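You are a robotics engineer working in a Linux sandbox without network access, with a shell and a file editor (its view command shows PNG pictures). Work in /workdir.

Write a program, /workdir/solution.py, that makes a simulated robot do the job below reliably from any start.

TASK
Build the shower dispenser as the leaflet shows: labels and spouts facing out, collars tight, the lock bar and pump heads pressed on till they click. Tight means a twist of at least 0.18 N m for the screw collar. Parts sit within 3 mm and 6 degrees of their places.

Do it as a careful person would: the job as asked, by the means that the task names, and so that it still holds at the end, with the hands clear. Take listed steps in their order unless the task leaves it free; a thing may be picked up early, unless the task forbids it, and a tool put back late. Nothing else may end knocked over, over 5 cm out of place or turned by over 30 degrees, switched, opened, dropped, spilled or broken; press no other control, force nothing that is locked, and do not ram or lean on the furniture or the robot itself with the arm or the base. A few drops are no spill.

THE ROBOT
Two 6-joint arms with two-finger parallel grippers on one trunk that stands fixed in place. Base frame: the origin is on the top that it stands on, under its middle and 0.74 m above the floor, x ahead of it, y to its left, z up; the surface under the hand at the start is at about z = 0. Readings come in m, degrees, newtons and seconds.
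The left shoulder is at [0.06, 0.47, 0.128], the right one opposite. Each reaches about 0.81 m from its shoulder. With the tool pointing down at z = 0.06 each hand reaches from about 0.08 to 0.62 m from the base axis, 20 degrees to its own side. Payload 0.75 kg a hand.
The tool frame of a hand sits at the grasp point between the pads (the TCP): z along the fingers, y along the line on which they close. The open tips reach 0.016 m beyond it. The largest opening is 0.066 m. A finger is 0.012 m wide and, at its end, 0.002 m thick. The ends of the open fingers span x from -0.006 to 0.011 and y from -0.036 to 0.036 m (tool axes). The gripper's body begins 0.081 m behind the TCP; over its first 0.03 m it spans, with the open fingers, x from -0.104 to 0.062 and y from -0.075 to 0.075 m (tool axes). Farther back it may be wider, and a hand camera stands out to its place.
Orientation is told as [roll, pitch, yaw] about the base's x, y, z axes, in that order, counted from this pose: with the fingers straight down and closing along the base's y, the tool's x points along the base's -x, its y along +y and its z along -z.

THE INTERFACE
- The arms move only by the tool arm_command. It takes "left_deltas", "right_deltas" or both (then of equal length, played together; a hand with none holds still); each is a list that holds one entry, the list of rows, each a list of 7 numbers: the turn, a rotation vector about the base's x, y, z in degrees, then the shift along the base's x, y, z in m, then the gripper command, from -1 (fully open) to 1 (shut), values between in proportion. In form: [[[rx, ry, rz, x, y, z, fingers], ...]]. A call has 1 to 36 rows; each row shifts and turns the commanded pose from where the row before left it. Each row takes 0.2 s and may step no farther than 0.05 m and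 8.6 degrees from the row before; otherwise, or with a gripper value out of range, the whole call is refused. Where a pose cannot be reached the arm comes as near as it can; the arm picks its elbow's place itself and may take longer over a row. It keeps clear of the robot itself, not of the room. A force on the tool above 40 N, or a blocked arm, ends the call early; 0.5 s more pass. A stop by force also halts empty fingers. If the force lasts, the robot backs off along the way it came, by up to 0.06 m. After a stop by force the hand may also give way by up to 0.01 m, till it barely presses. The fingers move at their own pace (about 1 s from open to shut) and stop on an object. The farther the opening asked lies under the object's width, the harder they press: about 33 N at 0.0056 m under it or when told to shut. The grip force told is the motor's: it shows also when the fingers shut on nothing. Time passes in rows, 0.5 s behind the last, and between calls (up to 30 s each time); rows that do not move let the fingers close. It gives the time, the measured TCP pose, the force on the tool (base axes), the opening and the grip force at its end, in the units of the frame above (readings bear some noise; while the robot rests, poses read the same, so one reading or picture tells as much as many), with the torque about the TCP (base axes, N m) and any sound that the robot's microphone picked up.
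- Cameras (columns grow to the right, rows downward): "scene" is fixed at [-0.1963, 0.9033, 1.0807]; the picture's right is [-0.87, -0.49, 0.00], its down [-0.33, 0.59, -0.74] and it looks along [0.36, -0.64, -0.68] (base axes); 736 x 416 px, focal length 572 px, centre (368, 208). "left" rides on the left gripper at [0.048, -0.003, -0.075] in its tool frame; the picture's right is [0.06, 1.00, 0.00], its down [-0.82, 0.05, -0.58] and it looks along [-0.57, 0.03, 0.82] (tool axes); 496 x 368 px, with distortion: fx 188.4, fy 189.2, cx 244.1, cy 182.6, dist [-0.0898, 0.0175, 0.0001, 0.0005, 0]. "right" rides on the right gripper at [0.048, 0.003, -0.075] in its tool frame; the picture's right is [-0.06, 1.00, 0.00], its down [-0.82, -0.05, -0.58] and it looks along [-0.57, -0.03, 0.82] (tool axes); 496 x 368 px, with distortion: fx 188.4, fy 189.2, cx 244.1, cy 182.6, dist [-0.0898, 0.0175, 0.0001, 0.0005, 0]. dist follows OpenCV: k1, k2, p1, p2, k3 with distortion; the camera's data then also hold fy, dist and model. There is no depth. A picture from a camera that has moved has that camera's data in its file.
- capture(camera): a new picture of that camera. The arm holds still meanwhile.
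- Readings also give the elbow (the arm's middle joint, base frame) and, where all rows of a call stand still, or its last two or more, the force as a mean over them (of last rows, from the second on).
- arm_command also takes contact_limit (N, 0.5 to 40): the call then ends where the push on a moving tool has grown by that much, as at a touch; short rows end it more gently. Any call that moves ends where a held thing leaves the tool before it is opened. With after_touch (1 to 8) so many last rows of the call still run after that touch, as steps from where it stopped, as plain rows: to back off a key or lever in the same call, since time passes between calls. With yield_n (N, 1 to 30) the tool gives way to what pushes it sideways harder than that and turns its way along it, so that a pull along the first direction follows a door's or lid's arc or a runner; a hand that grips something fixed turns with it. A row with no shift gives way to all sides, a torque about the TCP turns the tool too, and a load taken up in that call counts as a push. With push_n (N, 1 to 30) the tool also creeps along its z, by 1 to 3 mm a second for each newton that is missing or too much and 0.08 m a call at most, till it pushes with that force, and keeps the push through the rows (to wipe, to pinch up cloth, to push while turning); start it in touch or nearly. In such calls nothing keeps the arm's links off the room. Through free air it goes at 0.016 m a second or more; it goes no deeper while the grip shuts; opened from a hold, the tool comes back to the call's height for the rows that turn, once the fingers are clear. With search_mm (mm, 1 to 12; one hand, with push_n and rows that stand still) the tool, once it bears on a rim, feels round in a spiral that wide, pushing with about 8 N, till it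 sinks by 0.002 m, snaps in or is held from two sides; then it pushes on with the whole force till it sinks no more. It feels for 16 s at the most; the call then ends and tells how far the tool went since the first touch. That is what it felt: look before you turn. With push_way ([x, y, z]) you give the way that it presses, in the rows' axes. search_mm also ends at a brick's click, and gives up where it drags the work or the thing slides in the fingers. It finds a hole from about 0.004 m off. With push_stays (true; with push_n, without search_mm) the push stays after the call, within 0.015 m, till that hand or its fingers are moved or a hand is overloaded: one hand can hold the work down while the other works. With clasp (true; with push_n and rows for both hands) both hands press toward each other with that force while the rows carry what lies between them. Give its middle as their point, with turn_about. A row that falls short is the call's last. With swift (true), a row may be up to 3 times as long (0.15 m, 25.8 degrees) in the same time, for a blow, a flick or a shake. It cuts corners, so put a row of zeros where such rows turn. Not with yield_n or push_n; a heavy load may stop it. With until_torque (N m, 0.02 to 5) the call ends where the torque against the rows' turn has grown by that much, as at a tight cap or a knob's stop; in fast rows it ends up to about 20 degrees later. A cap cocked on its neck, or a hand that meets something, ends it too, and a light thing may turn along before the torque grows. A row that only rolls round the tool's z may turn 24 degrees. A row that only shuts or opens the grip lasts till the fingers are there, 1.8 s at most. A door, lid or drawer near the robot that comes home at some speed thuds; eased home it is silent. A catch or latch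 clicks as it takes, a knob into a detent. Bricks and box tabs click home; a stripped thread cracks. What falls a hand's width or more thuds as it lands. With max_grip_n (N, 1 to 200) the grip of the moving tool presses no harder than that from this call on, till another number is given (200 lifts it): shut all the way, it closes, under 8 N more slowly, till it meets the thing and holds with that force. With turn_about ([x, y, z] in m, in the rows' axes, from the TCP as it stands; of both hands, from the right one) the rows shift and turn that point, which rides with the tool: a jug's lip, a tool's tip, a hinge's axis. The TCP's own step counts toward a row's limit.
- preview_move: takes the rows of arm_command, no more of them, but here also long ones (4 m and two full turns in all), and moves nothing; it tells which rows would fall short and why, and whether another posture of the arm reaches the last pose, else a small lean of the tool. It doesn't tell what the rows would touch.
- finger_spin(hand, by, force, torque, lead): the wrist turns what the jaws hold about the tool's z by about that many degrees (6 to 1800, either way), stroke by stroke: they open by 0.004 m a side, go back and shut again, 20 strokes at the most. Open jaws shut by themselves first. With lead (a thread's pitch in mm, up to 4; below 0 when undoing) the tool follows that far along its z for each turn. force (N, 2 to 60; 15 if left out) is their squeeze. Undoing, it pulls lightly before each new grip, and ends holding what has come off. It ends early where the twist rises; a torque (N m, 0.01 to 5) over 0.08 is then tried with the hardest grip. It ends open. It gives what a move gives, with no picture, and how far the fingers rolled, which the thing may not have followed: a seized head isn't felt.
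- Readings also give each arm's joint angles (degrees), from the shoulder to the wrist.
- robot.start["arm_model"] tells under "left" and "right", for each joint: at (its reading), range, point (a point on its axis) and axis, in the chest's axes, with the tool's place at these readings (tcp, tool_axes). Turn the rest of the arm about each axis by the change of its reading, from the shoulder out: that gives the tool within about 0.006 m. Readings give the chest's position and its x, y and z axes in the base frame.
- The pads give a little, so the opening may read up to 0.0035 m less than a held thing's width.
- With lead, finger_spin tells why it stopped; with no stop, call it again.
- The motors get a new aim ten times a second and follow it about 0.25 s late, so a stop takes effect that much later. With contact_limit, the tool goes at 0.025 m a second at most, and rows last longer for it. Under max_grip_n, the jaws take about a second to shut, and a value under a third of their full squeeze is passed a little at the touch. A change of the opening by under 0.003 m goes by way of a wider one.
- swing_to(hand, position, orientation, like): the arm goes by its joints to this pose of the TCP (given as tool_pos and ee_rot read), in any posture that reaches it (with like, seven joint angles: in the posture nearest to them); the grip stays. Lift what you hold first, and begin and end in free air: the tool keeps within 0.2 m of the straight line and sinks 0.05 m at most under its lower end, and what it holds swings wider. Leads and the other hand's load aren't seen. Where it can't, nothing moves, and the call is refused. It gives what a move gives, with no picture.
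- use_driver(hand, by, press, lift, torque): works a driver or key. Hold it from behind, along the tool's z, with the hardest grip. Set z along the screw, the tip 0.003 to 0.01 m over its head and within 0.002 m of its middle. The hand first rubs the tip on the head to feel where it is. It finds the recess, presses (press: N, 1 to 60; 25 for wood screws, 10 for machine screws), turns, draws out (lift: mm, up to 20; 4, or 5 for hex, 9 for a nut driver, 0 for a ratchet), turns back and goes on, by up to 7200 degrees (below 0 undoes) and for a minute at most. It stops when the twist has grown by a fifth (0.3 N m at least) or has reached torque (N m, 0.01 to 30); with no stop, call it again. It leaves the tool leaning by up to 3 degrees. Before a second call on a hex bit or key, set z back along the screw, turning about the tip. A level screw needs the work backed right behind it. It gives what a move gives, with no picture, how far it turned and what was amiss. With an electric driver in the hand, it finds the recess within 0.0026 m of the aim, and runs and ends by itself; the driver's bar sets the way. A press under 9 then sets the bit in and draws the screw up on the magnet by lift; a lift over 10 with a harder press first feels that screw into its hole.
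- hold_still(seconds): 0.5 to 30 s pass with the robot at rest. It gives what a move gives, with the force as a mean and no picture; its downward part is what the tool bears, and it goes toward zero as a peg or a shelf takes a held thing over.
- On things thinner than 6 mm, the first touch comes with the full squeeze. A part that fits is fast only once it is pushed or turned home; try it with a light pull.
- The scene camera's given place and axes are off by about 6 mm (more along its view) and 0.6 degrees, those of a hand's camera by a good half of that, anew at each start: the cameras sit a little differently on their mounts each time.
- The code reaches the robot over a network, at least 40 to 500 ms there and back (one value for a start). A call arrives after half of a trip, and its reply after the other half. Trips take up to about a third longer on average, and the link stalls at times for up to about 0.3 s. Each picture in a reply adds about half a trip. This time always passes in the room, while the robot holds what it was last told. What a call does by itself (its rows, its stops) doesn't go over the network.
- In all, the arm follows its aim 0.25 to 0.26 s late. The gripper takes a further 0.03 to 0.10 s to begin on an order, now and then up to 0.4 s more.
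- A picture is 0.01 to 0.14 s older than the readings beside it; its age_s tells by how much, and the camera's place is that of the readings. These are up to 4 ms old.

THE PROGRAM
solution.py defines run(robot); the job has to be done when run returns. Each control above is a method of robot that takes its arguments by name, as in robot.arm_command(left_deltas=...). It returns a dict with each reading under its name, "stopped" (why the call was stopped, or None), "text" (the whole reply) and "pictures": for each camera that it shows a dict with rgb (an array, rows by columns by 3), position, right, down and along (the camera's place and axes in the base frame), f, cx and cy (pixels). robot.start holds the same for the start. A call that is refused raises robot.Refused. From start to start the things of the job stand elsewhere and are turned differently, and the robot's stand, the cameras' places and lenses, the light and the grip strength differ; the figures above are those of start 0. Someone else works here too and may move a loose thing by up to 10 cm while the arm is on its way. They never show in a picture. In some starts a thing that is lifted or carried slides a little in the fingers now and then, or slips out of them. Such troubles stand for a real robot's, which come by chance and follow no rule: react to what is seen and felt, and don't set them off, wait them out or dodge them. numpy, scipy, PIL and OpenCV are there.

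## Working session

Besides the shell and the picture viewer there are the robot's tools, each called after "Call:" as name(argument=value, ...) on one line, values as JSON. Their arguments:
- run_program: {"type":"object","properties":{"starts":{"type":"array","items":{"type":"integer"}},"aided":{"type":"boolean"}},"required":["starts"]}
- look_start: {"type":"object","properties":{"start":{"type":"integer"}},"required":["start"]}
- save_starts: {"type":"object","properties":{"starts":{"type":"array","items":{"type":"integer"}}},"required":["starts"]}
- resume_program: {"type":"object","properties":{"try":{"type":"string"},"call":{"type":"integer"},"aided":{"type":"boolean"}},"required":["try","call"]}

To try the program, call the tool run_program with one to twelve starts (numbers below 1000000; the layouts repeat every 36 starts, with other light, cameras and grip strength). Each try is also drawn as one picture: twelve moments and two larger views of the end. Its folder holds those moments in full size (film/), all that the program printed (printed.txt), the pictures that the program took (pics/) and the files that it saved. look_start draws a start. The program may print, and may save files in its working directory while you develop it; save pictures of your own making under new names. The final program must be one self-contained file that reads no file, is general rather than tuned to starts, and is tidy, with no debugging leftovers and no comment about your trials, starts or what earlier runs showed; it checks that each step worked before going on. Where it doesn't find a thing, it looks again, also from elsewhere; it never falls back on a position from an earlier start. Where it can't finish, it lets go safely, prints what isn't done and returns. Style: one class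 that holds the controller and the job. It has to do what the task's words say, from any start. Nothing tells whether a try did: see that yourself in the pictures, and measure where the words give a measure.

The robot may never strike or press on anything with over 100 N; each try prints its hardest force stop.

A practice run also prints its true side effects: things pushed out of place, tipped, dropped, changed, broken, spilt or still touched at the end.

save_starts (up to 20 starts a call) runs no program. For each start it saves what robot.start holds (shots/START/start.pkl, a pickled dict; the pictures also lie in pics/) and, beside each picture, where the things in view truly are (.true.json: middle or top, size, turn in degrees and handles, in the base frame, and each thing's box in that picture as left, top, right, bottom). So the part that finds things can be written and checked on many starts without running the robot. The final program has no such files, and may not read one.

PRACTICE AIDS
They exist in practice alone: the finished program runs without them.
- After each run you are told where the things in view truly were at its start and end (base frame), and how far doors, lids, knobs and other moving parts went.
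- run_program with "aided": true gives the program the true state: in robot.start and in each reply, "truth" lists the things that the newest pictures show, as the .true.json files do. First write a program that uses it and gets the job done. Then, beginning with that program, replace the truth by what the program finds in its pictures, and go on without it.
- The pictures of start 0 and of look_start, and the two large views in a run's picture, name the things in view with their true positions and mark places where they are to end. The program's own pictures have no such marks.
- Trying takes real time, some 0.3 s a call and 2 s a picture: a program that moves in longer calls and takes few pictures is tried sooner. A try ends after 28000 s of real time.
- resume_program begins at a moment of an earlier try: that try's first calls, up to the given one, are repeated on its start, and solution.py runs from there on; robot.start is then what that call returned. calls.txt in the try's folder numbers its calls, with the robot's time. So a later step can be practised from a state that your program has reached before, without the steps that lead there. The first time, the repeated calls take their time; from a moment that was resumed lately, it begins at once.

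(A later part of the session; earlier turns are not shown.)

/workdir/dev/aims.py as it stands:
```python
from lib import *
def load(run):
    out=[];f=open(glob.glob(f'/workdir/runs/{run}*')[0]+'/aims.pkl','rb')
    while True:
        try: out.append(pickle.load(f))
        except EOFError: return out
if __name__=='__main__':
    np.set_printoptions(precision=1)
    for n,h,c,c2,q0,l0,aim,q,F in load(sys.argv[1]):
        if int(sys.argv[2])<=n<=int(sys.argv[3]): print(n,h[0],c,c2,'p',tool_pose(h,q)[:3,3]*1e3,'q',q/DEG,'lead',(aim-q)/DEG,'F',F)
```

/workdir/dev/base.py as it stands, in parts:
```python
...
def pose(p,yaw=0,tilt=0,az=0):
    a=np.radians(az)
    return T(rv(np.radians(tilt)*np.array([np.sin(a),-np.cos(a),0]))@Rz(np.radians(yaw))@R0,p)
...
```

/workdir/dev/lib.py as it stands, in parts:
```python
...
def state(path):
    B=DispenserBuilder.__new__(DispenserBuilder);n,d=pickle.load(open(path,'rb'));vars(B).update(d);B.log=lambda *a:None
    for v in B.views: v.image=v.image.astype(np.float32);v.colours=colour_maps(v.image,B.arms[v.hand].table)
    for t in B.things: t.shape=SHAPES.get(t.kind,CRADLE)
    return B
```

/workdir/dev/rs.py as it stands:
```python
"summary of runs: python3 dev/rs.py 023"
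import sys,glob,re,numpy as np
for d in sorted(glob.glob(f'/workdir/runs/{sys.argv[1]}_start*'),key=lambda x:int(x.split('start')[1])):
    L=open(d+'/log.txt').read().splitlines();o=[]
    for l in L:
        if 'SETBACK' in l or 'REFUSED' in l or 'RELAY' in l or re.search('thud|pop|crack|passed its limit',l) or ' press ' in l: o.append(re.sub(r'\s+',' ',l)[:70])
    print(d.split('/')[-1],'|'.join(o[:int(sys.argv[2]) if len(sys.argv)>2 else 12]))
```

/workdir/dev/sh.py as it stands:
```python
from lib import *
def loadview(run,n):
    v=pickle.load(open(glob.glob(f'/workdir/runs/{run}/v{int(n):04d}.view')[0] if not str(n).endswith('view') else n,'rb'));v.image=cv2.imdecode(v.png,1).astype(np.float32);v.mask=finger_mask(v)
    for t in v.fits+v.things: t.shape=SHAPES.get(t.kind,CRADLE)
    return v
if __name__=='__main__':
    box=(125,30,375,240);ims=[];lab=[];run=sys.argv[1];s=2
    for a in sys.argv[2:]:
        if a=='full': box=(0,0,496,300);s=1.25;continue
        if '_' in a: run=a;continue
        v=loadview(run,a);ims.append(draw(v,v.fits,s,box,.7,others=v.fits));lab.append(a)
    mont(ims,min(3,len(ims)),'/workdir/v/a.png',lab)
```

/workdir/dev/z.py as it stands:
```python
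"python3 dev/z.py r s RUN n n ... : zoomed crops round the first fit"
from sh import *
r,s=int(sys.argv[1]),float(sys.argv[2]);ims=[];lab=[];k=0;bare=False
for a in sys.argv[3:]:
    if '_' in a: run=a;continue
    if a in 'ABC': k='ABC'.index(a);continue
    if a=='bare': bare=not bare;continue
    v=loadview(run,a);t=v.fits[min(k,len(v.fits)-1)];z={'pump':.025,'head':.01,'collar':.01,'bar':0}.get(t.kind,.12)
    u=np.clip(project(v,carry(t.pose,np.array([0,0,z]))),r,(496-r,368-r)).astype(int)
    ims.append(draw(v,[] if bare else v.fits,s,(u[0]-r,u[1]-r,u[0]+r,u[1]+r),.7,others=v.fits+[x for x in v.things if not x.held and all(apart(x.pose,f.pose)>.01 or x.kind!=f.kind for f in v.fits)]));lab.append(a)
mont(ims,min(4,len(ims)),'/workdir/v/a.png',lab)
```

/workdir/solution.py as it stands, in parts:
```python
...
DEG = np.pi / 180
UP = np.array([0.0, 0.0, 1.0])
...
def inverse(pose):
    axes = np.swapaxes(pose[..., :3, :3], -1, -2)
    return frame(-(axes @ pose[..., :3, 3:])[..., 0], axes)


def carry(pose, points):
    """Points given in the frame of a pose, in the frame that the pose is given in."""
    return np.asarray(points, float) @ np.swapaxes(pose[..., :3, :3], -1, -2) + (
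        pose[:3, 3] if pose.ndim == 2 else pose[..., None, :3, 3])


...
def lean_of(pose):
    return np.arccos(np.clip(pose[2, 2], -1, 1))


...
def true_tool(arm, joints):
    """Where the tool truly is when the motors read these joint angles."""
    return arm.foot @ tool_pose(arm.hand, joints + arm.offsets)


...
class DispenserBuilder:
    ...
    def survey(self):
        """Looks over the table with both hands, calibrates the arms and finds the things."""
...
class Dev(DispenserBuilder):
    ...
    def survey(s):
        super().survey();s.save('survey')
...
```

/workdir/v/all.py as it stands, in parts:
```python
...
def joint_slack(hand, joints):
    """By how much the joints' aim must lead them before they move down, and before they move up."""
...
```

```bash
cd /workdir; cat runs/023_start1/printed.txt runs/023_start3/printed.txt; tail -2 runs/023_start1/log.txt runs/023_start3/log.txt; dmesg 2>/dev/null | tail -3; cat /sys/fs/cgroup/memory.events 2>/dev/null; python3 dev/rs.py 023
```

```text
023_start0 469 SETBACK the collar is not where it was 840.6|506 press 8 {'search_mm': 3} [-0.6 -1.4 0.2] [1.5 2.3 9.6]|619 MOVE head right 3.7 (7 5) (7 5) RELAY [122.6 -11.3 0. ] t 1116
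023_start1 
023_start2 544 SETBACK the bar slipped out of the fingers 960.4|652 SETBACK the head is not where it was 1134.1
023_start3 
023_start4 486 MOVE bar left 3.9 (0 1) (0 0) RELAY [366.5 51.3 0. ] t 889
023_start5 347 press 8 {'search_mm': 3} [-0.4 -0.1 -0. ] [-0.3 -5. 6.9]|368 press 8 {'search_mm': 3} [0.5 2.3 0.4] [-1.5 0.4 15.8]|390 press 8 {'search_mm': 3} [ 0.5 0. -0. ] [-0.4 3.8 12.1]|392 SETBACK the collar does not go into its place 623.5|514 SETBACK the collar is not where it was put 831.2|560 # arm_command {'stopped': 'stopped in row 2 (left hand): the arm w|560 SETBACK the left arm was stopped on its way 962.2|561 # arm_command {'hardest press of base, trunk or arm so far': '41 N|562 # swing_to {'hardest press of base, trunk or arm so far': '41 N'}|563 # arm_command {'hardest press of base, trunk or arm so far': '41 N|564 # arm_command {'hardest press of base, trunk or arm so far': '41 N|565 # arm_command {'hardest press of base, trunk or arm so far': '41 N
023_start6 180 MOVE pump right 5.9 (3 3) (3 4) RELAY [301.2 30.3 148.1] t 306|376 press 8 {'search_mm': 3} [-2.8 1.8 -8. ] [0. 0.2 1.6]|619 MOVE head right 3.6 (7 7) (7 7) RELAY [173.7 -74.1 0. ] t 1033
023_start7 259 # arm_command {'stopped': 'stopped in row 10 (right hand): the for|545 SETBACK the fingers missed the collar 955.6|552 SETBACK the collar is not where it was 968.5|627 SETBACK the collar was not found 1221.9|698 SETBACK the collar was not found 1624.8|776 SETBACK the collar was not found 2036.5|807 SETBACK no grasp brings the collar to its place 2197.3
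023_start11 402 press 8 {'search_mm': 3} [-0. 2.6 0.4] [-3.3 -5.8 9.5]|420 press 8 {'search_mm': 3} [0.5 3.1 0.1] [-0.2 -1.4 11.9]
023_start22 177 MOVE pump right 5.7 (3 3) (3 4) RELAY [305.2 33.3 148.4] t 330|453 press 8 {'search_mm': 3} [-1.1 -2.3 -9.6] [ 1. -0.7 1. ]|519 press 8 {'search_mm': 3} [ 0.9 -3.9 -5.3] [3.2 3.1 3.3]|634 MOVE head right 3.1 (0 4) (0 4) RELAY [133.5 -3.6 0. ] t 1158
tail: option used in invalid context -- 2
```

```bash
cd /workdir; awk '/MOVE collar/{c++} c>=2' runs/023_start5/log.txt | cut -c1-150 | head -34; echo;  awk '/MOVE collar/{c++} c>=3' runs/023_start7/log.txt | cut -c1-150 | head -42
```

```text
407 MOVE collar right 0.1 (0 15) (0 1)  t 646
409 sight/reach_for collar m0.94/49 [-0.  0. -0.] [ 0.4  0.3 -0.2] T [0.137, 0.006, 0.009] y-66 t0 z0.0
411 sight/reach_for collar m0.89/49 [-0.  0.  0.] [-0.   0.2  0.1] T [0.137, 0.006, 0.009] y-66 t0 z0.0
414 lower (0.3 9.0) (1.1 -1.6) [-0.1  0.1  2.7]
416 shut 32.2 31.9
421 held collar m0.78/28 [-0.1  0.2 -0. ] [-0.4 -0.2  0.4] T [0.283, -0.071, 0.209] y-119 t0 z0.2
421 sight/approach pump m0.91/70 [ 0.2  0.1 -0.6] [ 1.9 -0.7 -0.3] T [0.252, -0.08, 0.107] y-48 t0 z0.024
423 held collar m0.79/28 [-0.1  0.2  0. ] [-0.1 -0.   0.1] T [0.252, -0.08, 0.205] y-119 t0 z0.196
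428 lower (0.8 27.7) (1.0 -1.2) [1.1 1.5 1.5]
429 held collar m0.86/28 [-0.   0.1  0. ] [-0.1 -0.   0.1] T [0.251, -0.08, 0.176] y-119 t0 z0.166
436 lower (0.3 19.5) (0.5 0.8) [-0.3  0.8 12.8]
440 sight/confirm collar m0.92/49 [-0.1 -0.  -1. ] [ 1.5 -1.3 -0.4] T [0.251, -0.081, 0.152] y-119 t0 z0.143
443 sight/reach_for collar m0.84/46 [ 0.2  0.1 -0.3] [-0.4 -0.4 -0. ] T [0.251, -0.081, 0.152] y-119 t0 z0.143
445 sight/reach_for collar m0.76/46 [-0.  -0.  -0.1] [ 0.   0.2 -0.1] T [0.251, -0.081, 0.152] y-119 t0 z0.143
448 lower (0.3 9.0) (1.7 -2.7) [2.7 5.7 1.3]
451 shut 32.8 15.2
452 roll 248 248 [ 0.7  0.4 -0.1] [0.5 2.6 0.4] tq 0.05 lead 0.6
455 roll -248 -248 [0.4 1.  0.5] [2.2 4.5 1.9] tq -0.08 lead -0.1
459 shut 32.2 14.9
460 roll 249 248 [ 0.2  0.8 -1.8] [-0.5 -0.5  2.1] tq 0.08 lead 0.5
463 roll -249 -249 [ 0.8 -0.4  0.6] [-1.2 -1.5 -1.1] tq -0.02 lead -0.1
468 shut 32.9 15.4
469   # arm_command {'stopped': 'stopped in row 36 (right hand): the torque grew by the amount asked'}
469 roll 248 245 [ 0.1  1.7 -1.4] [1.4 4.2 1.5] tq -0.01 lead 0.0
470 shut 32.2 31.0
471   # arm_command {'stopped': 'stopped in row 24 (right hand): the torque grew by the amount asked'}
471 roll 36 22 [-2.9  2.1  0.1] [2.1 3.  1.6] tq 0.06 lead 0.0
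475 sight/confirm collar m1.00/15 [ 0.4 -0.5 -2.8] [-0.2 -1.5 -0.5] T [0.25, -0.082, 0.146] y-138 t0 z0.137
475 MOVE collar right 0.0 (0 7) (0 4)  t 778
479 sight/reach_for collar m0.91/49 [-0. -0. -0.] [-0.3  0.2 -0.3] T [0.03, -0.246, 0.009] y40 t0 z0.0
481 sight/reach_for collar m0.92/49 [-0. -0. -0.] [-0.2  0.2 -0.2] T [0.03, -0.246, 0.009] y40 t0 z0.0
485 lower (1.0 11.9) (0.2 -1.4) [-0.6  0.3  3.7]
486 shut 32.6 31.8
490 held collar m0.98/31 [ 2.7 -1.7 -6.1] [-0.1 -0.4  0.9] T [0.269, -0.118, 0.211] y-5 t0 z0.201

468 MOVE collar right 0.0 (0 23) (0 4)  t 800
472 sight/reach_for collar m0.95/50 [-0.  0. -0.] [-0.2  0.2 -0.3] T [0.29, -0.534, 0.009] y14 t0 z0.0
474 sight/reach_for collar m0.87/49 [-0.  0.  0.] [-0.   0.2  0.1] T [0.29, -0.534, 0.009] y14 t0 z0.0
478 lower (1.8 12.2) (0.8 -0.4) [ 0.4 -0.8  2.9]
479 shut 32.7 32.9
483 held collar m0.93/30 [ 3.2 -1.7  3.2] [1.1 1.4 1.4] T [0.317, -0.09, 0.209] y85 t0 z0.2
483 sight/approach pump m0.83/72 [ 0.3 -0.3 -0.3] [-0.3 -0.5  0.1] T [0.3, -0.118, 0.107] y-32 t0 z0.024
485 held collar m0.85/30 [-0.   0.1 -0. ] [ 0. -0.  0.] T [0.301, -0.12, 0.204] y82 t4 z0.194
492 lower (0.3 24.4) (1.0 -0.4) [-0.3  1.7  2.8]
493 held collar m0.85/30 [-0.   0.1  0. ] [-0. -0. -0.] T [0.3, -0.119, 0.175] y82 t4 z0.165
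500 lower (0.5 21.2) (1.4 2.2) [ 2.7  0.7 12.4]
504 sight/confirm collar m0.96/47 [ 0.3 -0.4  3.1] [ 0.4 -0.8 -0.3] T [0.301, -0.119, 0.152] y81 t0 z0.143
506 sight/reach_for collar m0.88/47 [ 0.1 -0.2 -1. ] [ 0.3  0.4 -0.1] T [0.301, -0.119, 0.152] y81 t0 z0.143
508 sight/reach_for collar m0.94/47 [-0.1 -0.1 -0.8] [ 0.1 -0.5  0.3] T [0.301, -0.119, 0.152] y81 t0 z0.143
511 lower (0.4 11.1) (1.1 -0.3) [0.8 0.1 1.8]
515 shut 32.9 12.8
516 roll 246 246 [0.1 0.9 1.4] [2.7 3.2 0.5] tq 0.05 lead 0.7
519 roll -246 -247 [-0.1 -0.1  0.5] [-1.8 -3.3 -2.5] tq 0.01 lead -0.0
522 shut 32.3 12.1
523   # arm_command {'stopped': 'stopped in row 26 (right hand): the torque grew by the amount asked'}
523 roll 248 174 [-2.   0.7 -1.3] [-0.7 -0.8 -0.7] tq 0.00 lead 0.0
526 roll -174 -173 [ 0.4 -0.1  0.2] [0.8 1.3 1.7] tq 0.01 lead -0.4
530 shut 32.7 12.8
531 roll 248 248 [-1.3  1.1 -2. ] [0.9 1.7 2. ] tq 0.01 lead 0.5
534 roll -248 -248 [0.1 0.3 0.4] [-3.  -2.8 -1. ] tq -0.03 lead -0.2
536 shut 32.2 12.8
537   # arm_command {'stopped': 'stopped in row 17 (right hand): the torque grew by the amount asked'}
537 roll 249 112 [-1.5 -2.6  0.6] [-1.9 -2.8  2.2] tq -0.12 lead 0.0
538 shut 25.6 32.0
539   # arm_command {'stopped': 'stopped in row 24 (right hand): the held thing left the tool'}
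539 roll 36 24 [-4.7 -1.4  3.3] [-3.7 -3.9  0.2] tq 0.02 lead 0.0
542 roll -135 -135 [0.5 0.4 0.2] [1.1 0.5 0.4] tq -0.02 lead 0.1
545 shut 42.3 12.9
545 SETBACK the fingers missed the collar 955.6
548 look_at seek
550 add collar [ 302.8 -113.6  142.6] 3 0 m0.76/42 T [0.3, -0.118, 0.146] y72 t0 z0.137
550 MOVE collar right 0.0 (0 1) (0 3)  t 962
552 sight/reach_for collar m0.46/48 [-0.3 -0.6 -0.6] [-1.9 -0.8 -0.3] T [0.3, -0.118, 0.146] y72 t0 z0.137
552 SETBACK the collar is not where it was 968.5
555 look_at seek
558 look_at seek
560 look_at seek
```

```bash
cd /workdir; ls -l --time-style=full-iso runs/023_start*/log.txt runs/023_start0/solution.py| awk '{print $7,$9}'; cat > dev/t.py <<'E'
from aims import *
from sh import loadview
run=sys.argv[1];B=state(f'/workdir/runs/{run}/survey.state');c=loadview(run,sys.argv[2]).fits[0].pose[:3,3];print(c*1e3)
for n,h,c1,c2,q0,l0,aim,q,F in load(run):
    if int(sys.argv[3])<=n<=int(sys.argv[4]):
        T=true_tool(B.arms[h],q);print(n,c2,'base',(T[:3,3]-c)*1e3,'tool',carry(inverse(T),c+.012*UP)*1e3,'lean %.1f'%(180-lean_of(T)/DEG),'q6 %.0f'%(q[5]/DEG),F)
E
python3 dev/t.py 023_start7 508 509 545
```

```text
22:09:49.784014771 runs/023_start0/log.txt
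21:34:57.854582230 runs/023_start0/solution.py
21:35:02.791942844 runs/023_start1/log.txt
22:10:17.868015739 runs/023_start11/log.txt
22:08:00.952011020 runs/023_start2/log.txt
22:10:55.960017052 runs/023_start22/log.txt
21:35:26.119943648 runs/023_start3/log.txt
22:06:57.268008825 runs/023_start4/log.txt
22:14:20.852024113 runs/023_start5/log.txt
22:08:08.404011277 runs/023_start6/log.txt
22:36:41.064070303 runs/023_start7/log.txt
[ 303.48 -115.42  142.7 ]
509 glide base [-0.4   0.11 25.6 ] tool [ 0.37  0.1  13.61] lean 0.1 q6 -122 [1.1 0.3 2.6]
510 lower base [ 0.74 -0.9  19.68] tool [-0.78 -0.89  7.68] lean 0.1 q6 -122 [0.8 1.6 2.8]
511 lower base [ 0.87 -0.56 14.17] tool [-0.89 -0.53  2.17] lean 0.2 q6 -121 [0.8 0.1 1.8]
512 settle base [-0.51 -0.19 12.17] tool [ 0.5  -0.21  0.17] lean 0.5 q6 -121 [-0.9 -1.5  0.6]
513 settle base [-0.72 -0.28 12.17] tool [ 0.71 -0.3   0.17] lean 0.6 q6 -121 [-1.7 -0.3 -2.3]
514 settle base [-0.62 -0.5  13.87] tool [ 0.59 -0.53  1.87] lean 0.5 q6 -121 [ 1.2  2.5 -1.1]
516 roll base [-0.37  0.79 15.77] tool [-0.87  0.02  3.77] lean 0.4 q6 124 [2.7 3.2 0.5]
519 roll base [ 0.56  0.98 16.29] tool [-0.56  1.02  4.28] lean 0.5 q6 -121 [-1.8 -3.3 -2.5]
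520 settle base [ 0.87  1.68 14.8 ] tool [-0.87  1.71  2.78] lean 0.6 q6 -122 [0.6 0.2 3. ]
521 settle base [ 0.15  0.35 11.16] tool [-0.15  0.35 -0.84] lean 0.2 q6 -123 [0.  0.6 2.5]
523 roll base [-2.24  0.69  7.28] tool [-2.11 -1.01 -4.72] lean 1.1 q6 51 [-0.7 -0.8 -0.7]
526 roll base [-1.84  0.68  7.57] tool [ 1.81  0.76 -4.43] lean 1.1 q6 -123 [0.8 1.3 1.7]
527 settle base [-1.52  0.98  7.59] tool [ 1.5   1.05 -4.4 ] lean 0.8 q6 -123 [ 3.2  4.9 -1.2]
528 settle base [-0.26  1.11 13.28] tool [0.24 1.11 1.27] lean 0.4 q6 -124 [3.3 5.5 0.1]
529 settle base [ 0.76 -0.16 11.84] tool [-0.76 -0.16 -0.17] lean 0.4 q6 -123 [3.3 3.8 2.3]
531 roll base [-0.51  0.89  9.76] tool [-1.    0.15 -2.25] lean 0.3 q6 125 [0.9 1.7 2. ]
534 roll base [0.32 0.79 9.78] tool [-0.31  0.77 -2.23] lean 0.5 q6 -123 [-3.  -2.8 -1. ]
535 settle base [-0.09  0.21  9.87] tool [ 0.09  0.2  -2.13] lean 0.3 q6 -124 [-1.4 -3.4 -1.4]
537 roll base [-1.58 -2.39 10.35] tool [-2.79 -0.61 -1.67] lean 0.3 q6 -12 [-1.9 -2.8  2.2]
539 roll base [-6.35 -3.94 13.75] tool [-7.29 -1.75  1.65] lean 1.1 q6 12 [-3.7 -3.9  0.2]
542 roll base [-6.21 -2.83 14.15] tool [ 6.27 -2.73  2.08] lean 0.7 q6 -124 [1.1 0.5 0.4]
543 settle base [-1.26 -0.49  7.47] tool [ 1.26 -0.46 -4.53] lean 0.2 q6 -124 [0.  1.5 3.2]
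544 settle base [ 0.08 -0.48  6.36] tool [-0.07 -0.48 -5.64] lean 0.1 q6 -124 [-1.3 -1.7  0.9]
```

```bash
cd /workdir; for r in 0 2 4 6 11 22; do echo "== $r"; grep -E " roll [0-9]| shut 3" runs/023_start$r/log.txt | awk '{ if($2=="shut") printf "s%s/%s ",$3,$4; else {printf "r%s ",$4; if($3==36) print $(NF-2)}}'; done; awk '/MOVE collar/{c++} c>=1' runs/023_start5/log.txt | cut -c1-150 | sed -n '5,16p'; awk '/MOVE collar/{c++} c>=3' runs/023_start5/log.txt | cut -c1-150 | sed -n '6,30p'
```

```text
== 0
s32.0/32.9 s33.1/12.8 r249 s32.5/15.8 r249 s33.1/12.4 r235 s31.9/31.8 r8 -0.05
s32.8/33.1 s32.4/12.7 r254 s33.3/13.0 r253 s33.0/12.6 r250 s33.0/16.1 r129 r36 0.07
s32.8/13.1 r124 r36 0.03
s31.8/13.1 r2 s31.2/31.9 r3 0.05
s31.9/33.0 s33.6/12.7 r251 s33.1/12.3 r250 s32.3/12.2 r230 s32.1/31.1 r13 -0.01
== 2
s33.0/27.9 s33.1/13.5 r13 s32.6/13.2 r249 s33.3/13.8 r250 s33.2/13.8 r224 s33.0/27.8 r21 0.01
s32.9/28.4 s33.4/13.7 r245 s32.2/13.5 r249 s32.6/12.9 r235 s32.0/27.3 r7 0.03
s32.7/28.2 s33.2/14.0 r250 s32.4/13.7 r250 s32.5/12.5 r228 s32.1/26.8 r10 -0.05
== 4
s32.0/33.1 s32.6/11.9 r249 s33.2/16.6 r251 s32.4/12.8 r228 s32.4/31.7 r9 0.04
s32.4/32.8 s33.0/12.3 r249 s32.8/15.4 r250 s32.7/12.7 r231 s32.1/31.5 r7 0.02
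s31.7/32.5 s32.3/12.9 r250 s32.9/12.5 r251 s33.2/12.4 r227 s32.9/31.4 r13 0.03
== 6
s32.1/26.2 s33.1/15.0 r251 s32.4/14.7 r250 s32.1/15.3 r228 s32.4/25.2 r16 0.04
s32.2/25.8 s32.9/14.9 r250 s33.0/14.9 r251 s32.0/14.7 r250 s32.8/14.9 r3 s33.0/25.5 r35 0.16
s32.6/14.9 r3 s32.6/24.9 r7 0.03
s32.7/25.7 s33.2/14.8 r247 s33.3/15.2 r247 s33.0/15.1 r236 s32.1/25.3 r9 0.04
== 11
s32.6/22.1 s32.9/12.9 r250 s33.2/13.5 r250 s32.5/13.2 r227 s32.4/21.2 r7 0.00
s33.2/22.3 s33.2/13.6 r37 s32.3/12.9 r249 s32.6/14.4 r249 s33.2/13.7 r195 s32.8/21.6 r34 0.38
s32.8/22.1 s33.2/13.4 r246 s32.8/12.8 r248 s32.0/13.2 r231 s32.0/21.7 r7 0.01
== 22
s32.5/33.0 s32.8/16.4 r252 s32.5/12.5 r251 s33.3/12.6 r223 s33.0/32.3 r8 0.00
s32.7/33.4 s33.0/13.0 r254 s32.5/12.4 r253 s33.1/12.3 r231 s31.9/31.9 r8 0.01
s32.8/32.8 s33.1/13.0 r249 s32.3/12.2 r252 s33.2/12.6 r240 s31.7/31.7 r19 -0.04
325 shut 32.0 32.0
330 held collar m0.95/20 [-0.1 -0.1  0. ] [-1.9  1.2 -0. ] T [0.213, -0.06, 0.213] y74 t1 z0.204
330 sight/approach pump m0.84/53 [0.4 0.1 0.3] [ 0.5 -0.7 -0.2] T [0.25, -0.08, 0.107] y-45 t0 z0.024
332 held collar m0.95/20 [-0. -0.  0.] [-0.   0.1  0. ] T [0.251, -0.082, 0.208] y74 t0 z0.198
339 lower (0.4 26.4) (0.9 0.4) [0.6 3.7 2.1]
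340 held collar m0.95/19 [-0.  0. -0.] [0. 0. 0.] T [0.251, -0.079, 0.178] y75 t0 z0.169
346 lower (0.1 20.6) (1.3 6.2) [-2.2  2.2 18.4]
347   # arm_command {'the right tool went since the first touch': [-0.0004, -0.0001, 0.0]}
347 press 8 {'search_mm': 3} [-0.4 -0.1 -0. ] [-0.3 -5.   6.9]
351 held collar m1.00/19 [-0.  0. -0.] [0.1 0.  0.1] T [0.215, -0.06, 0.21] y76 t1 z0.2
351 sight/approach pump m0.85/54 [0.4 0.1 0.5] [ 1.8 -0.7 -0.1] T [0.251, -0.08, 0.107] y-46 t0 z0.024
353 held collar m0.97/20 [-0. -0. -0.] [-0.  0. -0.] T [0.253, -0.079, 0.207] y76 t1 z0.197
490 held collar m0.98/31 [ 2.7 -1.7 -6.1] [-0.1 -0.4  0.9] T [0.269, -0.118, 0.211] y-5 t0 z0.201
490 sight/approach pump m0.57/70 [-0.8 -0.5  1. ] [-0.1  0.9  0.6] T [0.251, -0.148, 0.107] y-44 t0 z0.024
492 held collar m0.85/30 [-0.1  0.  -0. ] [ 0. -0.  0.] T [0.252, -0.146, 0.207] y1 t3 z0.196
499 lower (1.0 26.9) (0.5 -0.8) [1.3 2.1 1.5]
500 held collar m0.86/30 [-0.  0. -0.] [-0.1 -0.   0.2] T [0.252, -0.147, 0.178] y1 t4 z0.167
508 lower (0.4 20.0) (1.1 -0.6) [ 2.4  0.8 21.4]
512 sight/confirm collar m0.40/48 [ 0.1 -0.1  0. ] [-0.5  0.5  0. ] T [0.251, -0.147, 0.162] y-9 t14 z0.147
512 look_at confirm
514 sight/confirm collar m0.48/48 [ 0.2 -0.1 -0. ] [-0.3  0.3  0. ] T [0.251, -0.147, 0.162] y-9 t14 z0.147
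514 SETBACK the collar is not where it was put 831.2
517 look_at seek
520 look_at seek
523 look_at seek
526 look_at seek
529 look_at seek
533 look_at seek
537 look_at seek
541 look_at seek
545 look_at seek
547 look_at seek
550 look_at seek
553 look_at seek
556 look_at seek
559 look_at seek
560   # arm_command {'stopped': 'stopped in row 2 (left hand): the arm was blocked (hand on something outside)', 'hardest press of base, trunk or arm 
```

```bash
cd /workdir; cat > dev/t.py <<'E'
from aims import *
from sh import loadview
def show(run,a,b):
    B=state(f'/workdir/runs/{run}/survey.state');v=loadview(run,a);c=v.fits[0].pose[:3,3]
    print(run,[(t['name'][:6],t['centre']) for t in v.truth if np.linalg.norm(np.array(t['centre'][:2])-c[:2])<.015])
    for n,h,c1,c2,q0,l0,aim,q,F in load(run):
        if a<=n<=b:
            arm=B.arms[h];T=true_tool(arm,q)@v.hold;A=true_tool(arm,aim-np.clip(aim-q,*joint_slack(h,q)))@v.hold;print(' ',n,c2,T[:3,3]*1e3,'excess',(A-T)[:3,3]*1e3,'F',F)
show('023_start5',340,346);show('023_start5',500,508);show('023_start5',429,436)
E
python3 dev/t.py; grep -B3 -A1 "^402 press" runs/023_start11/log.txt | cut -c1-140;  grep -B3 -A1 "^420 press" runs/023_start11/log.txt | cut -c1-140; grep -B3 -A1 "^506 press" runs/023_start0/log.txt | cut -c1-140;
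```

```text
023_start5 [('orange', [0.25, -0.081, 0.079]), ('dip tu', [0.25, -0.08, 0.107]), ('screw ', [0.251, -0.079, 0.178])]
  341 settle [254.25 -80.16 162.71] excess [ 0.41  1.87 -1.61] F [0.7 3.6 2.2]
  342 lower [254.1  -80.33 158.7 ] excess [ 0.41  1.95 -2.04] F [0.3 0.3 0.8]
  343 lower [254.61 -81.08 153.98] excess [ 0.53  2.55 -0.98] F [0.3 1.1 2.2]
  344 lower [254.62 -79.81 148.38] excess [ 0.08  1.96 -2.39] F [-0.7 -0.2  2.8]
  345 lower [254.86 -79.45 148.41] excess [-1.72  2.18 -5.57] F [-0.6  3.5 14.8]
  346 lower [255.13 -79.2  148.32] excess [ -2.58   1.44 -10.46] F [-2.2  2.2 18.4]
023_start5 [('white ', [0.251, -0.149, 0.079]), ('dip tu', [0.251, -0.148, 0.107]), ('screw ', [0.252, -0.147, 0.178])]
  501 settle [ 255.17 -147.59  163.63] excess [-0.  0.  0.] F [1.1 0.8 2.7]
  502 lower [ 255.69 -146.31  158.74] excess [-0.24 -0.27 -0.39] F [-0.1  0.7  2.4]
  503 lower [ 255.78 -145.74  153.94] excess [-0.47 -0.68 -0.88] F [ 3.2  4.2 11.1]
  504 lower [ 255.84 -145.97  152.94] excess [-1.07 -1.74 -4.55] F [ 1.  2. 15.]
  505 lower [ 255.79 -146.53  151.63] excess [-1.44 -2.33 -8.21] F [ 0.4 -1.3 17.9]
  506 lower [ 255.61 -146.17  149.84] excess [ -1.63  -2.61 -11.43] F [ 0.1 -0.8 21.2]
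  507 lower [ 255.65 -145.87  146.75] excess [ -2.14  -3.43 -13.31] F [-0.4 -0.7 21.3]
  508 lower [ 255.14 -146.15  143.03] excess [ -2.04  -2.93 -12.76] F [ 2.4  0.8 21.4]
023_start5 [('orange', [0.251, -0.081, 0.079]), ('dip tu', [0.252, -0.08, 0.107]), ('screw ', [0.251, -0.08, 0.176])]
  430 settle [254.7  -79.85 160.92] excess [0. 0. 0.] F [1.1 2.  2.5]
  431 settle [254.93 -79.42 160.83] excess [ 0.36 -0.3  -0.  ] F [3.  6.5 1.9]
  432 settle [255.41 -80.32 161.43] excess [-0.01 -0.01  0.  ] F [ 0.7  0.9 -3.1]
  433 lower [255.54 -80.1  156.53] excess [ 0.04 -0.02 -0.  ] F [1.9 3.2 1.3]
  434 lower [255.62 -80.36 151.43] excess [0. 0. 0.] F [1.  2.1 2.2]
  435 lower [255.84 -79.79 145.74] excess [ 0.    0.01 -0.29] F [-0.5  0.5  2.3]
  436 lower [255.7  -80.68 142.74] excess [ 0.04  0.05 -2.  ] F [-0.3  0.8 12.8]
397 held collar m0.79/31 [ 0.3 -0.1 -0. ] [-0.1 -0.1  0.1] T [0.303, 0.004, 0.177] y-62 t2 z0.167
401 lower (0.4 19.3) (2.6 12.1) [ 1.2  1.9 13.1]
402   # arm_command {'the right tool went since the first touch': [0.0, 0.0027, 0.0002]}
402 press 8 {'search_mm': 3} [-0.   2.6  0.4] [-3.3 -5.8  9.5]
406 held collar m0.79/30 [ 0.  -0.1  0. ] [ 0.1  0.1 -0.1] T [0.302, 0.003, 0.209] y-61 t3 z0.198
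414 held collar m0.83/30 [ 0.1 -0.1  0. ] [ 0.1  0.  -0. ] T [0.303, 0.003, 0.176] y-61 t3 z0.166
419 lower (0.5 19.8) (1.7 11.6) [ 1.2  2.1 15.8]
420   # arm_command {'the right tool went since the first touch': [0.0004, 0.003, 0.0002]}
420 press 8 {'search_mm': 3} [0.5 3.1 0.1] [-0.2 -1.4 11.9]
424 held collar m0.79/30 [-0.1  0.   0. ] [-0.1  0.   0. ] T [0.303, 0.004, 0.211] y-61 t3 z0.2
501 held collar m0.66/32 [ 0.2 -0.1  0. ] [-0.2  0.2 -0. ] T [0.251, 0.088, 0.176] y-91 t2 z0.166
505 lower (0.3 19.1) (3.1 12.6) [ 1.   4.2 13.1]
506   # arm_command {'the right tool went since the first touch': [-0.0004, -0.0013, -0.0002]}
506 press 8 {'search_mm': 3} [-0.6 -1.4  0.2] [1.5 2.3 9.6]
510 held collar m0.77/36 [ 4.9  0.4 -2.5] [ 1.3  4.1 -1.9] T [0.247, 0.073, 0.209] y-91 t2 z0.199
```

```bash
cd /workdir; python3 dev/z.py 62 3 023_start11 397 406 023_start0 501 510 023_start5 340 490 500 429 023_start7 483 493 023_start5 411 440; grep "held collar" runs/023_start0/log.txt | cut -c1-120 | sed -n '4,10p'
```

```text
388 held collar m0.87/36 [-2.8 -1.9  7. ] [-0.  0.  1.] T [0.269, 0.124, 0.21] y-28 t0 z0.201
390 held collar m0.92/35 [ 0.1 -0.   0. ] [0. 0. 0.] T [0.251, 0.149, 0.206] y-35 t3 z0.196
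396 held collar m0.88/35 [ 0.  -0.1  0. ] [-0. -0.  0.] T [0.251, 0.149, 0.179] y-35 t3 z0.169
490 held collar m0.58/32 [ 0.2 -0.1  0.1] [ 0.1 -0.4 -1. ] T [0.247, 0.075, 0.206] y-91 t1 z0.196
492 held collar m0.57/31 [ 0.3 -0.1  0. ] [ 0.1 -0.  -0.1] T [0.251, 0.087, 0.201] y-91 t1 z0.192
501 held collar m0.66/32 [ 0.2 -0.1  0. ] [-0.2  0.2 -0. ] T [0.251, 0.088, 0.176] y-91 t2 z0.166
510 held collar m0.77/36 [ 4.9  0.4 -2.5] [ 1.3  4.1 -1.9] T [0.247, 0.073, 0.209] y-91 t2 z0.199
```

View /workdir/v/a.png

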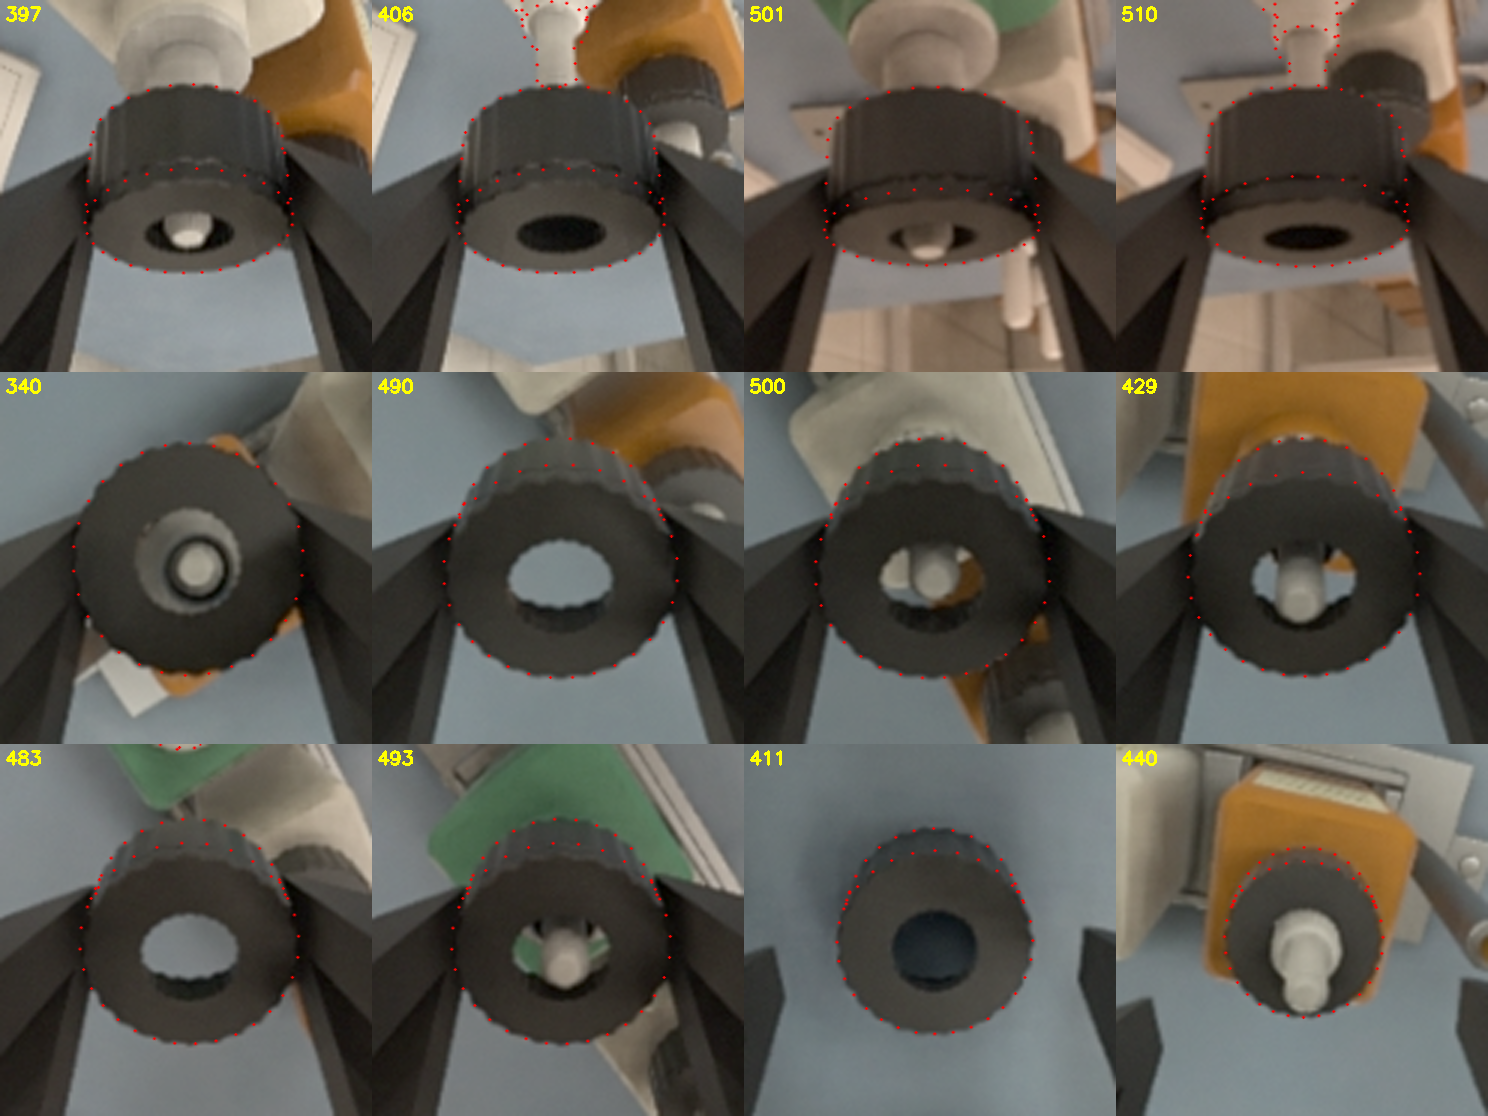

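```bash
cd /workdir; python3 dev/aims.py 023_start5 557 561; grep -E "^(559|560|561) " runs/023_start5/log.txt | cut -c1-330; echo; grep -E "^(24[6-9]|25[0-9]|26[0-9]) " runs/023_start7/log.txt | cut -c1-220; python3 dev/aims.py 023_start7 256 260
```

```text
557 r follow sweep p [ 304.2 -498.5  270.7] q [ -6.7 -21.  103.1   0.1  97.8 -97. ] lead [-0.2 -1.6 -0.3  0.1  0.3  0.1] F [ 0.8  0.3 -3.1]
558 l follow sweep p [288.8 763.3 187. ] q [ 58.2  11.2  85.1 -11.7  97.  133.1] lead [ 2.2 -0.  -0.8  0.3  0.7  1. ] F [ -6.4 -12.3  -3.2]
560 l follow sweep p [288.6 762.7 187.2] q [ 58.3  11.2  85.1 -11.7  97.2 133. ] lead [-51.3 -33.9  18.7  11.9   0.9 -36. ] F [ 0.3 -0.2  0.7]
559 look_at seek
560   # arm_command {'stopped': 'stopped in row 2 (left hand): the arm was blocked (hand on something outside)', 'hardest press of base, trunk or arm so far': '41 N'}
560 SETBACK the left arm was stopped on its way 962.2
561   # arm_command {'hardest press of base, trunk or arm so far': '41 N'}

246 lower (0.4 18.0) (1.2 -2.0) [ 5.  11.   5.2]
247 held pump m0.82/39 [-2.3  7.7  1.7] [-1.5 -0.6 -1.1] T [0.301, -0.049, 0.218] y180 t3 z0.134
251 held pump m0.71/33 [ 0.  0. -0.] [-0.2  0.   0.1] T [0.266, -0.059, 0.249] y178 t6 z0.165
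251 sight/approach white m0.93/44 [-0.2  0.   0.6] [ 1.9 -0.8  0.5] T [0.301, -0.051, 0.079] y-90 t0 z0.008
253 held pump m0.72/32 [ 0.2  0.1 -0.2] [-0.1  0.1  0.1] T [0.308, -0.051, 0.243] y178 t6 z0.159
257 lower (1.1 17.4) (0.5 -1.8) [ 4.1 10.2  3.8]
258 held pump m0.66/32 [ 0.1  0.2 -0.1] [-0.   0.1  0.1] T [0.31, -0.049, 0.219] y178 t5 z0.136
259   # arm_command {'stopped': 'stopped in row 10 (right hand): the force on the tool passed its limit at 42 N (the readings are from after the stop)'}
263 held pump m0.78/35 [-0. -0.  0.] [-0.2 -0.4 -0.1] T [0.262, -0.059, 0.247] y-179 t2 z0.164
263 sight/approach white m0.93/46 [-0.1 -0.1  1.1] [0.1 0.3 0.1] T [0.3, -0.051, 0.079] y-90 t0 z0.008
265 held pump m0.67/33 [ 0.1 -0.2 -0.1] [-0.   0.1  0. ] T [0.302, -0.051, 0.241] y-179 t2 z0.159
269 lower (0.3 19.6) (0.5 -0.4) [4.  9.2 4.6]
256 r correct lower p [304.9 -49.1 287.6] q [  68.6   19.4   55.4  -21.9   93.8 -128.7] lead [ 0.2 -1.5 -0.  -0.1 -0.2  0.3] F [3.9 8.5 4.9]
257 r correct lower p [304.9 -49.1 280.6] q [  68.6   19.2   57.1  -21.8   92.8 -128.4] lead [ 0.3 -1.8 -0.1 -0.1 -0.2  0.4] F [ 4.1 10.2  3.8]
259 r follow glide p [303.5 -56.  276. ] q [  69.2   10.8   72.   -24.1   78.8 -124.5] lead [-0.2  2.9  4.   1.3 -2.2  1.5] F [-2.8 -5.9 -4.3]
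```

```bash
cd /workdir; ls; wc -l src/*; ls runs | tail -15; ls dev
```

```text
dev
pics
runs
shots
solution.py
src
start0
v
  176 src/a_geo.py
  257 src/b_shape.py
  206 src/c_vis.py
  120 src/d_cal.py
  106 src/e_find.py
  165 src/f_plan.py
  212 src/m_ctl.py
  151 src/n_see.py
  278 src/o_move.py
 1671 total
021_start13
021_start3
022_start11
022_start13
022_start3
023_start0
023_start1
023_start11
023_start2
023_start22
023_start3
023_start4
023_start5
023_start6
023_start7
aims.py
ba.py
ba0.py
ba1.py
ba2.py
base.py
cal.py
dbg.py
dim.py
dims.py
drift.py
eng.py
ex1.py
ex2.py
ex3.py
ex4.py
ex5.py
ex6.py
ex7.py
ex8.py
ex9.py
f1.py
fd.py
hc.py
hh.py
hp.py
hp2.py
hp3.py
k1.py
kin.py
lib.py
mk.py
mont.py
rs.py
sh.py
t.py
up.py
v1.py
z.py
zoom.py
```

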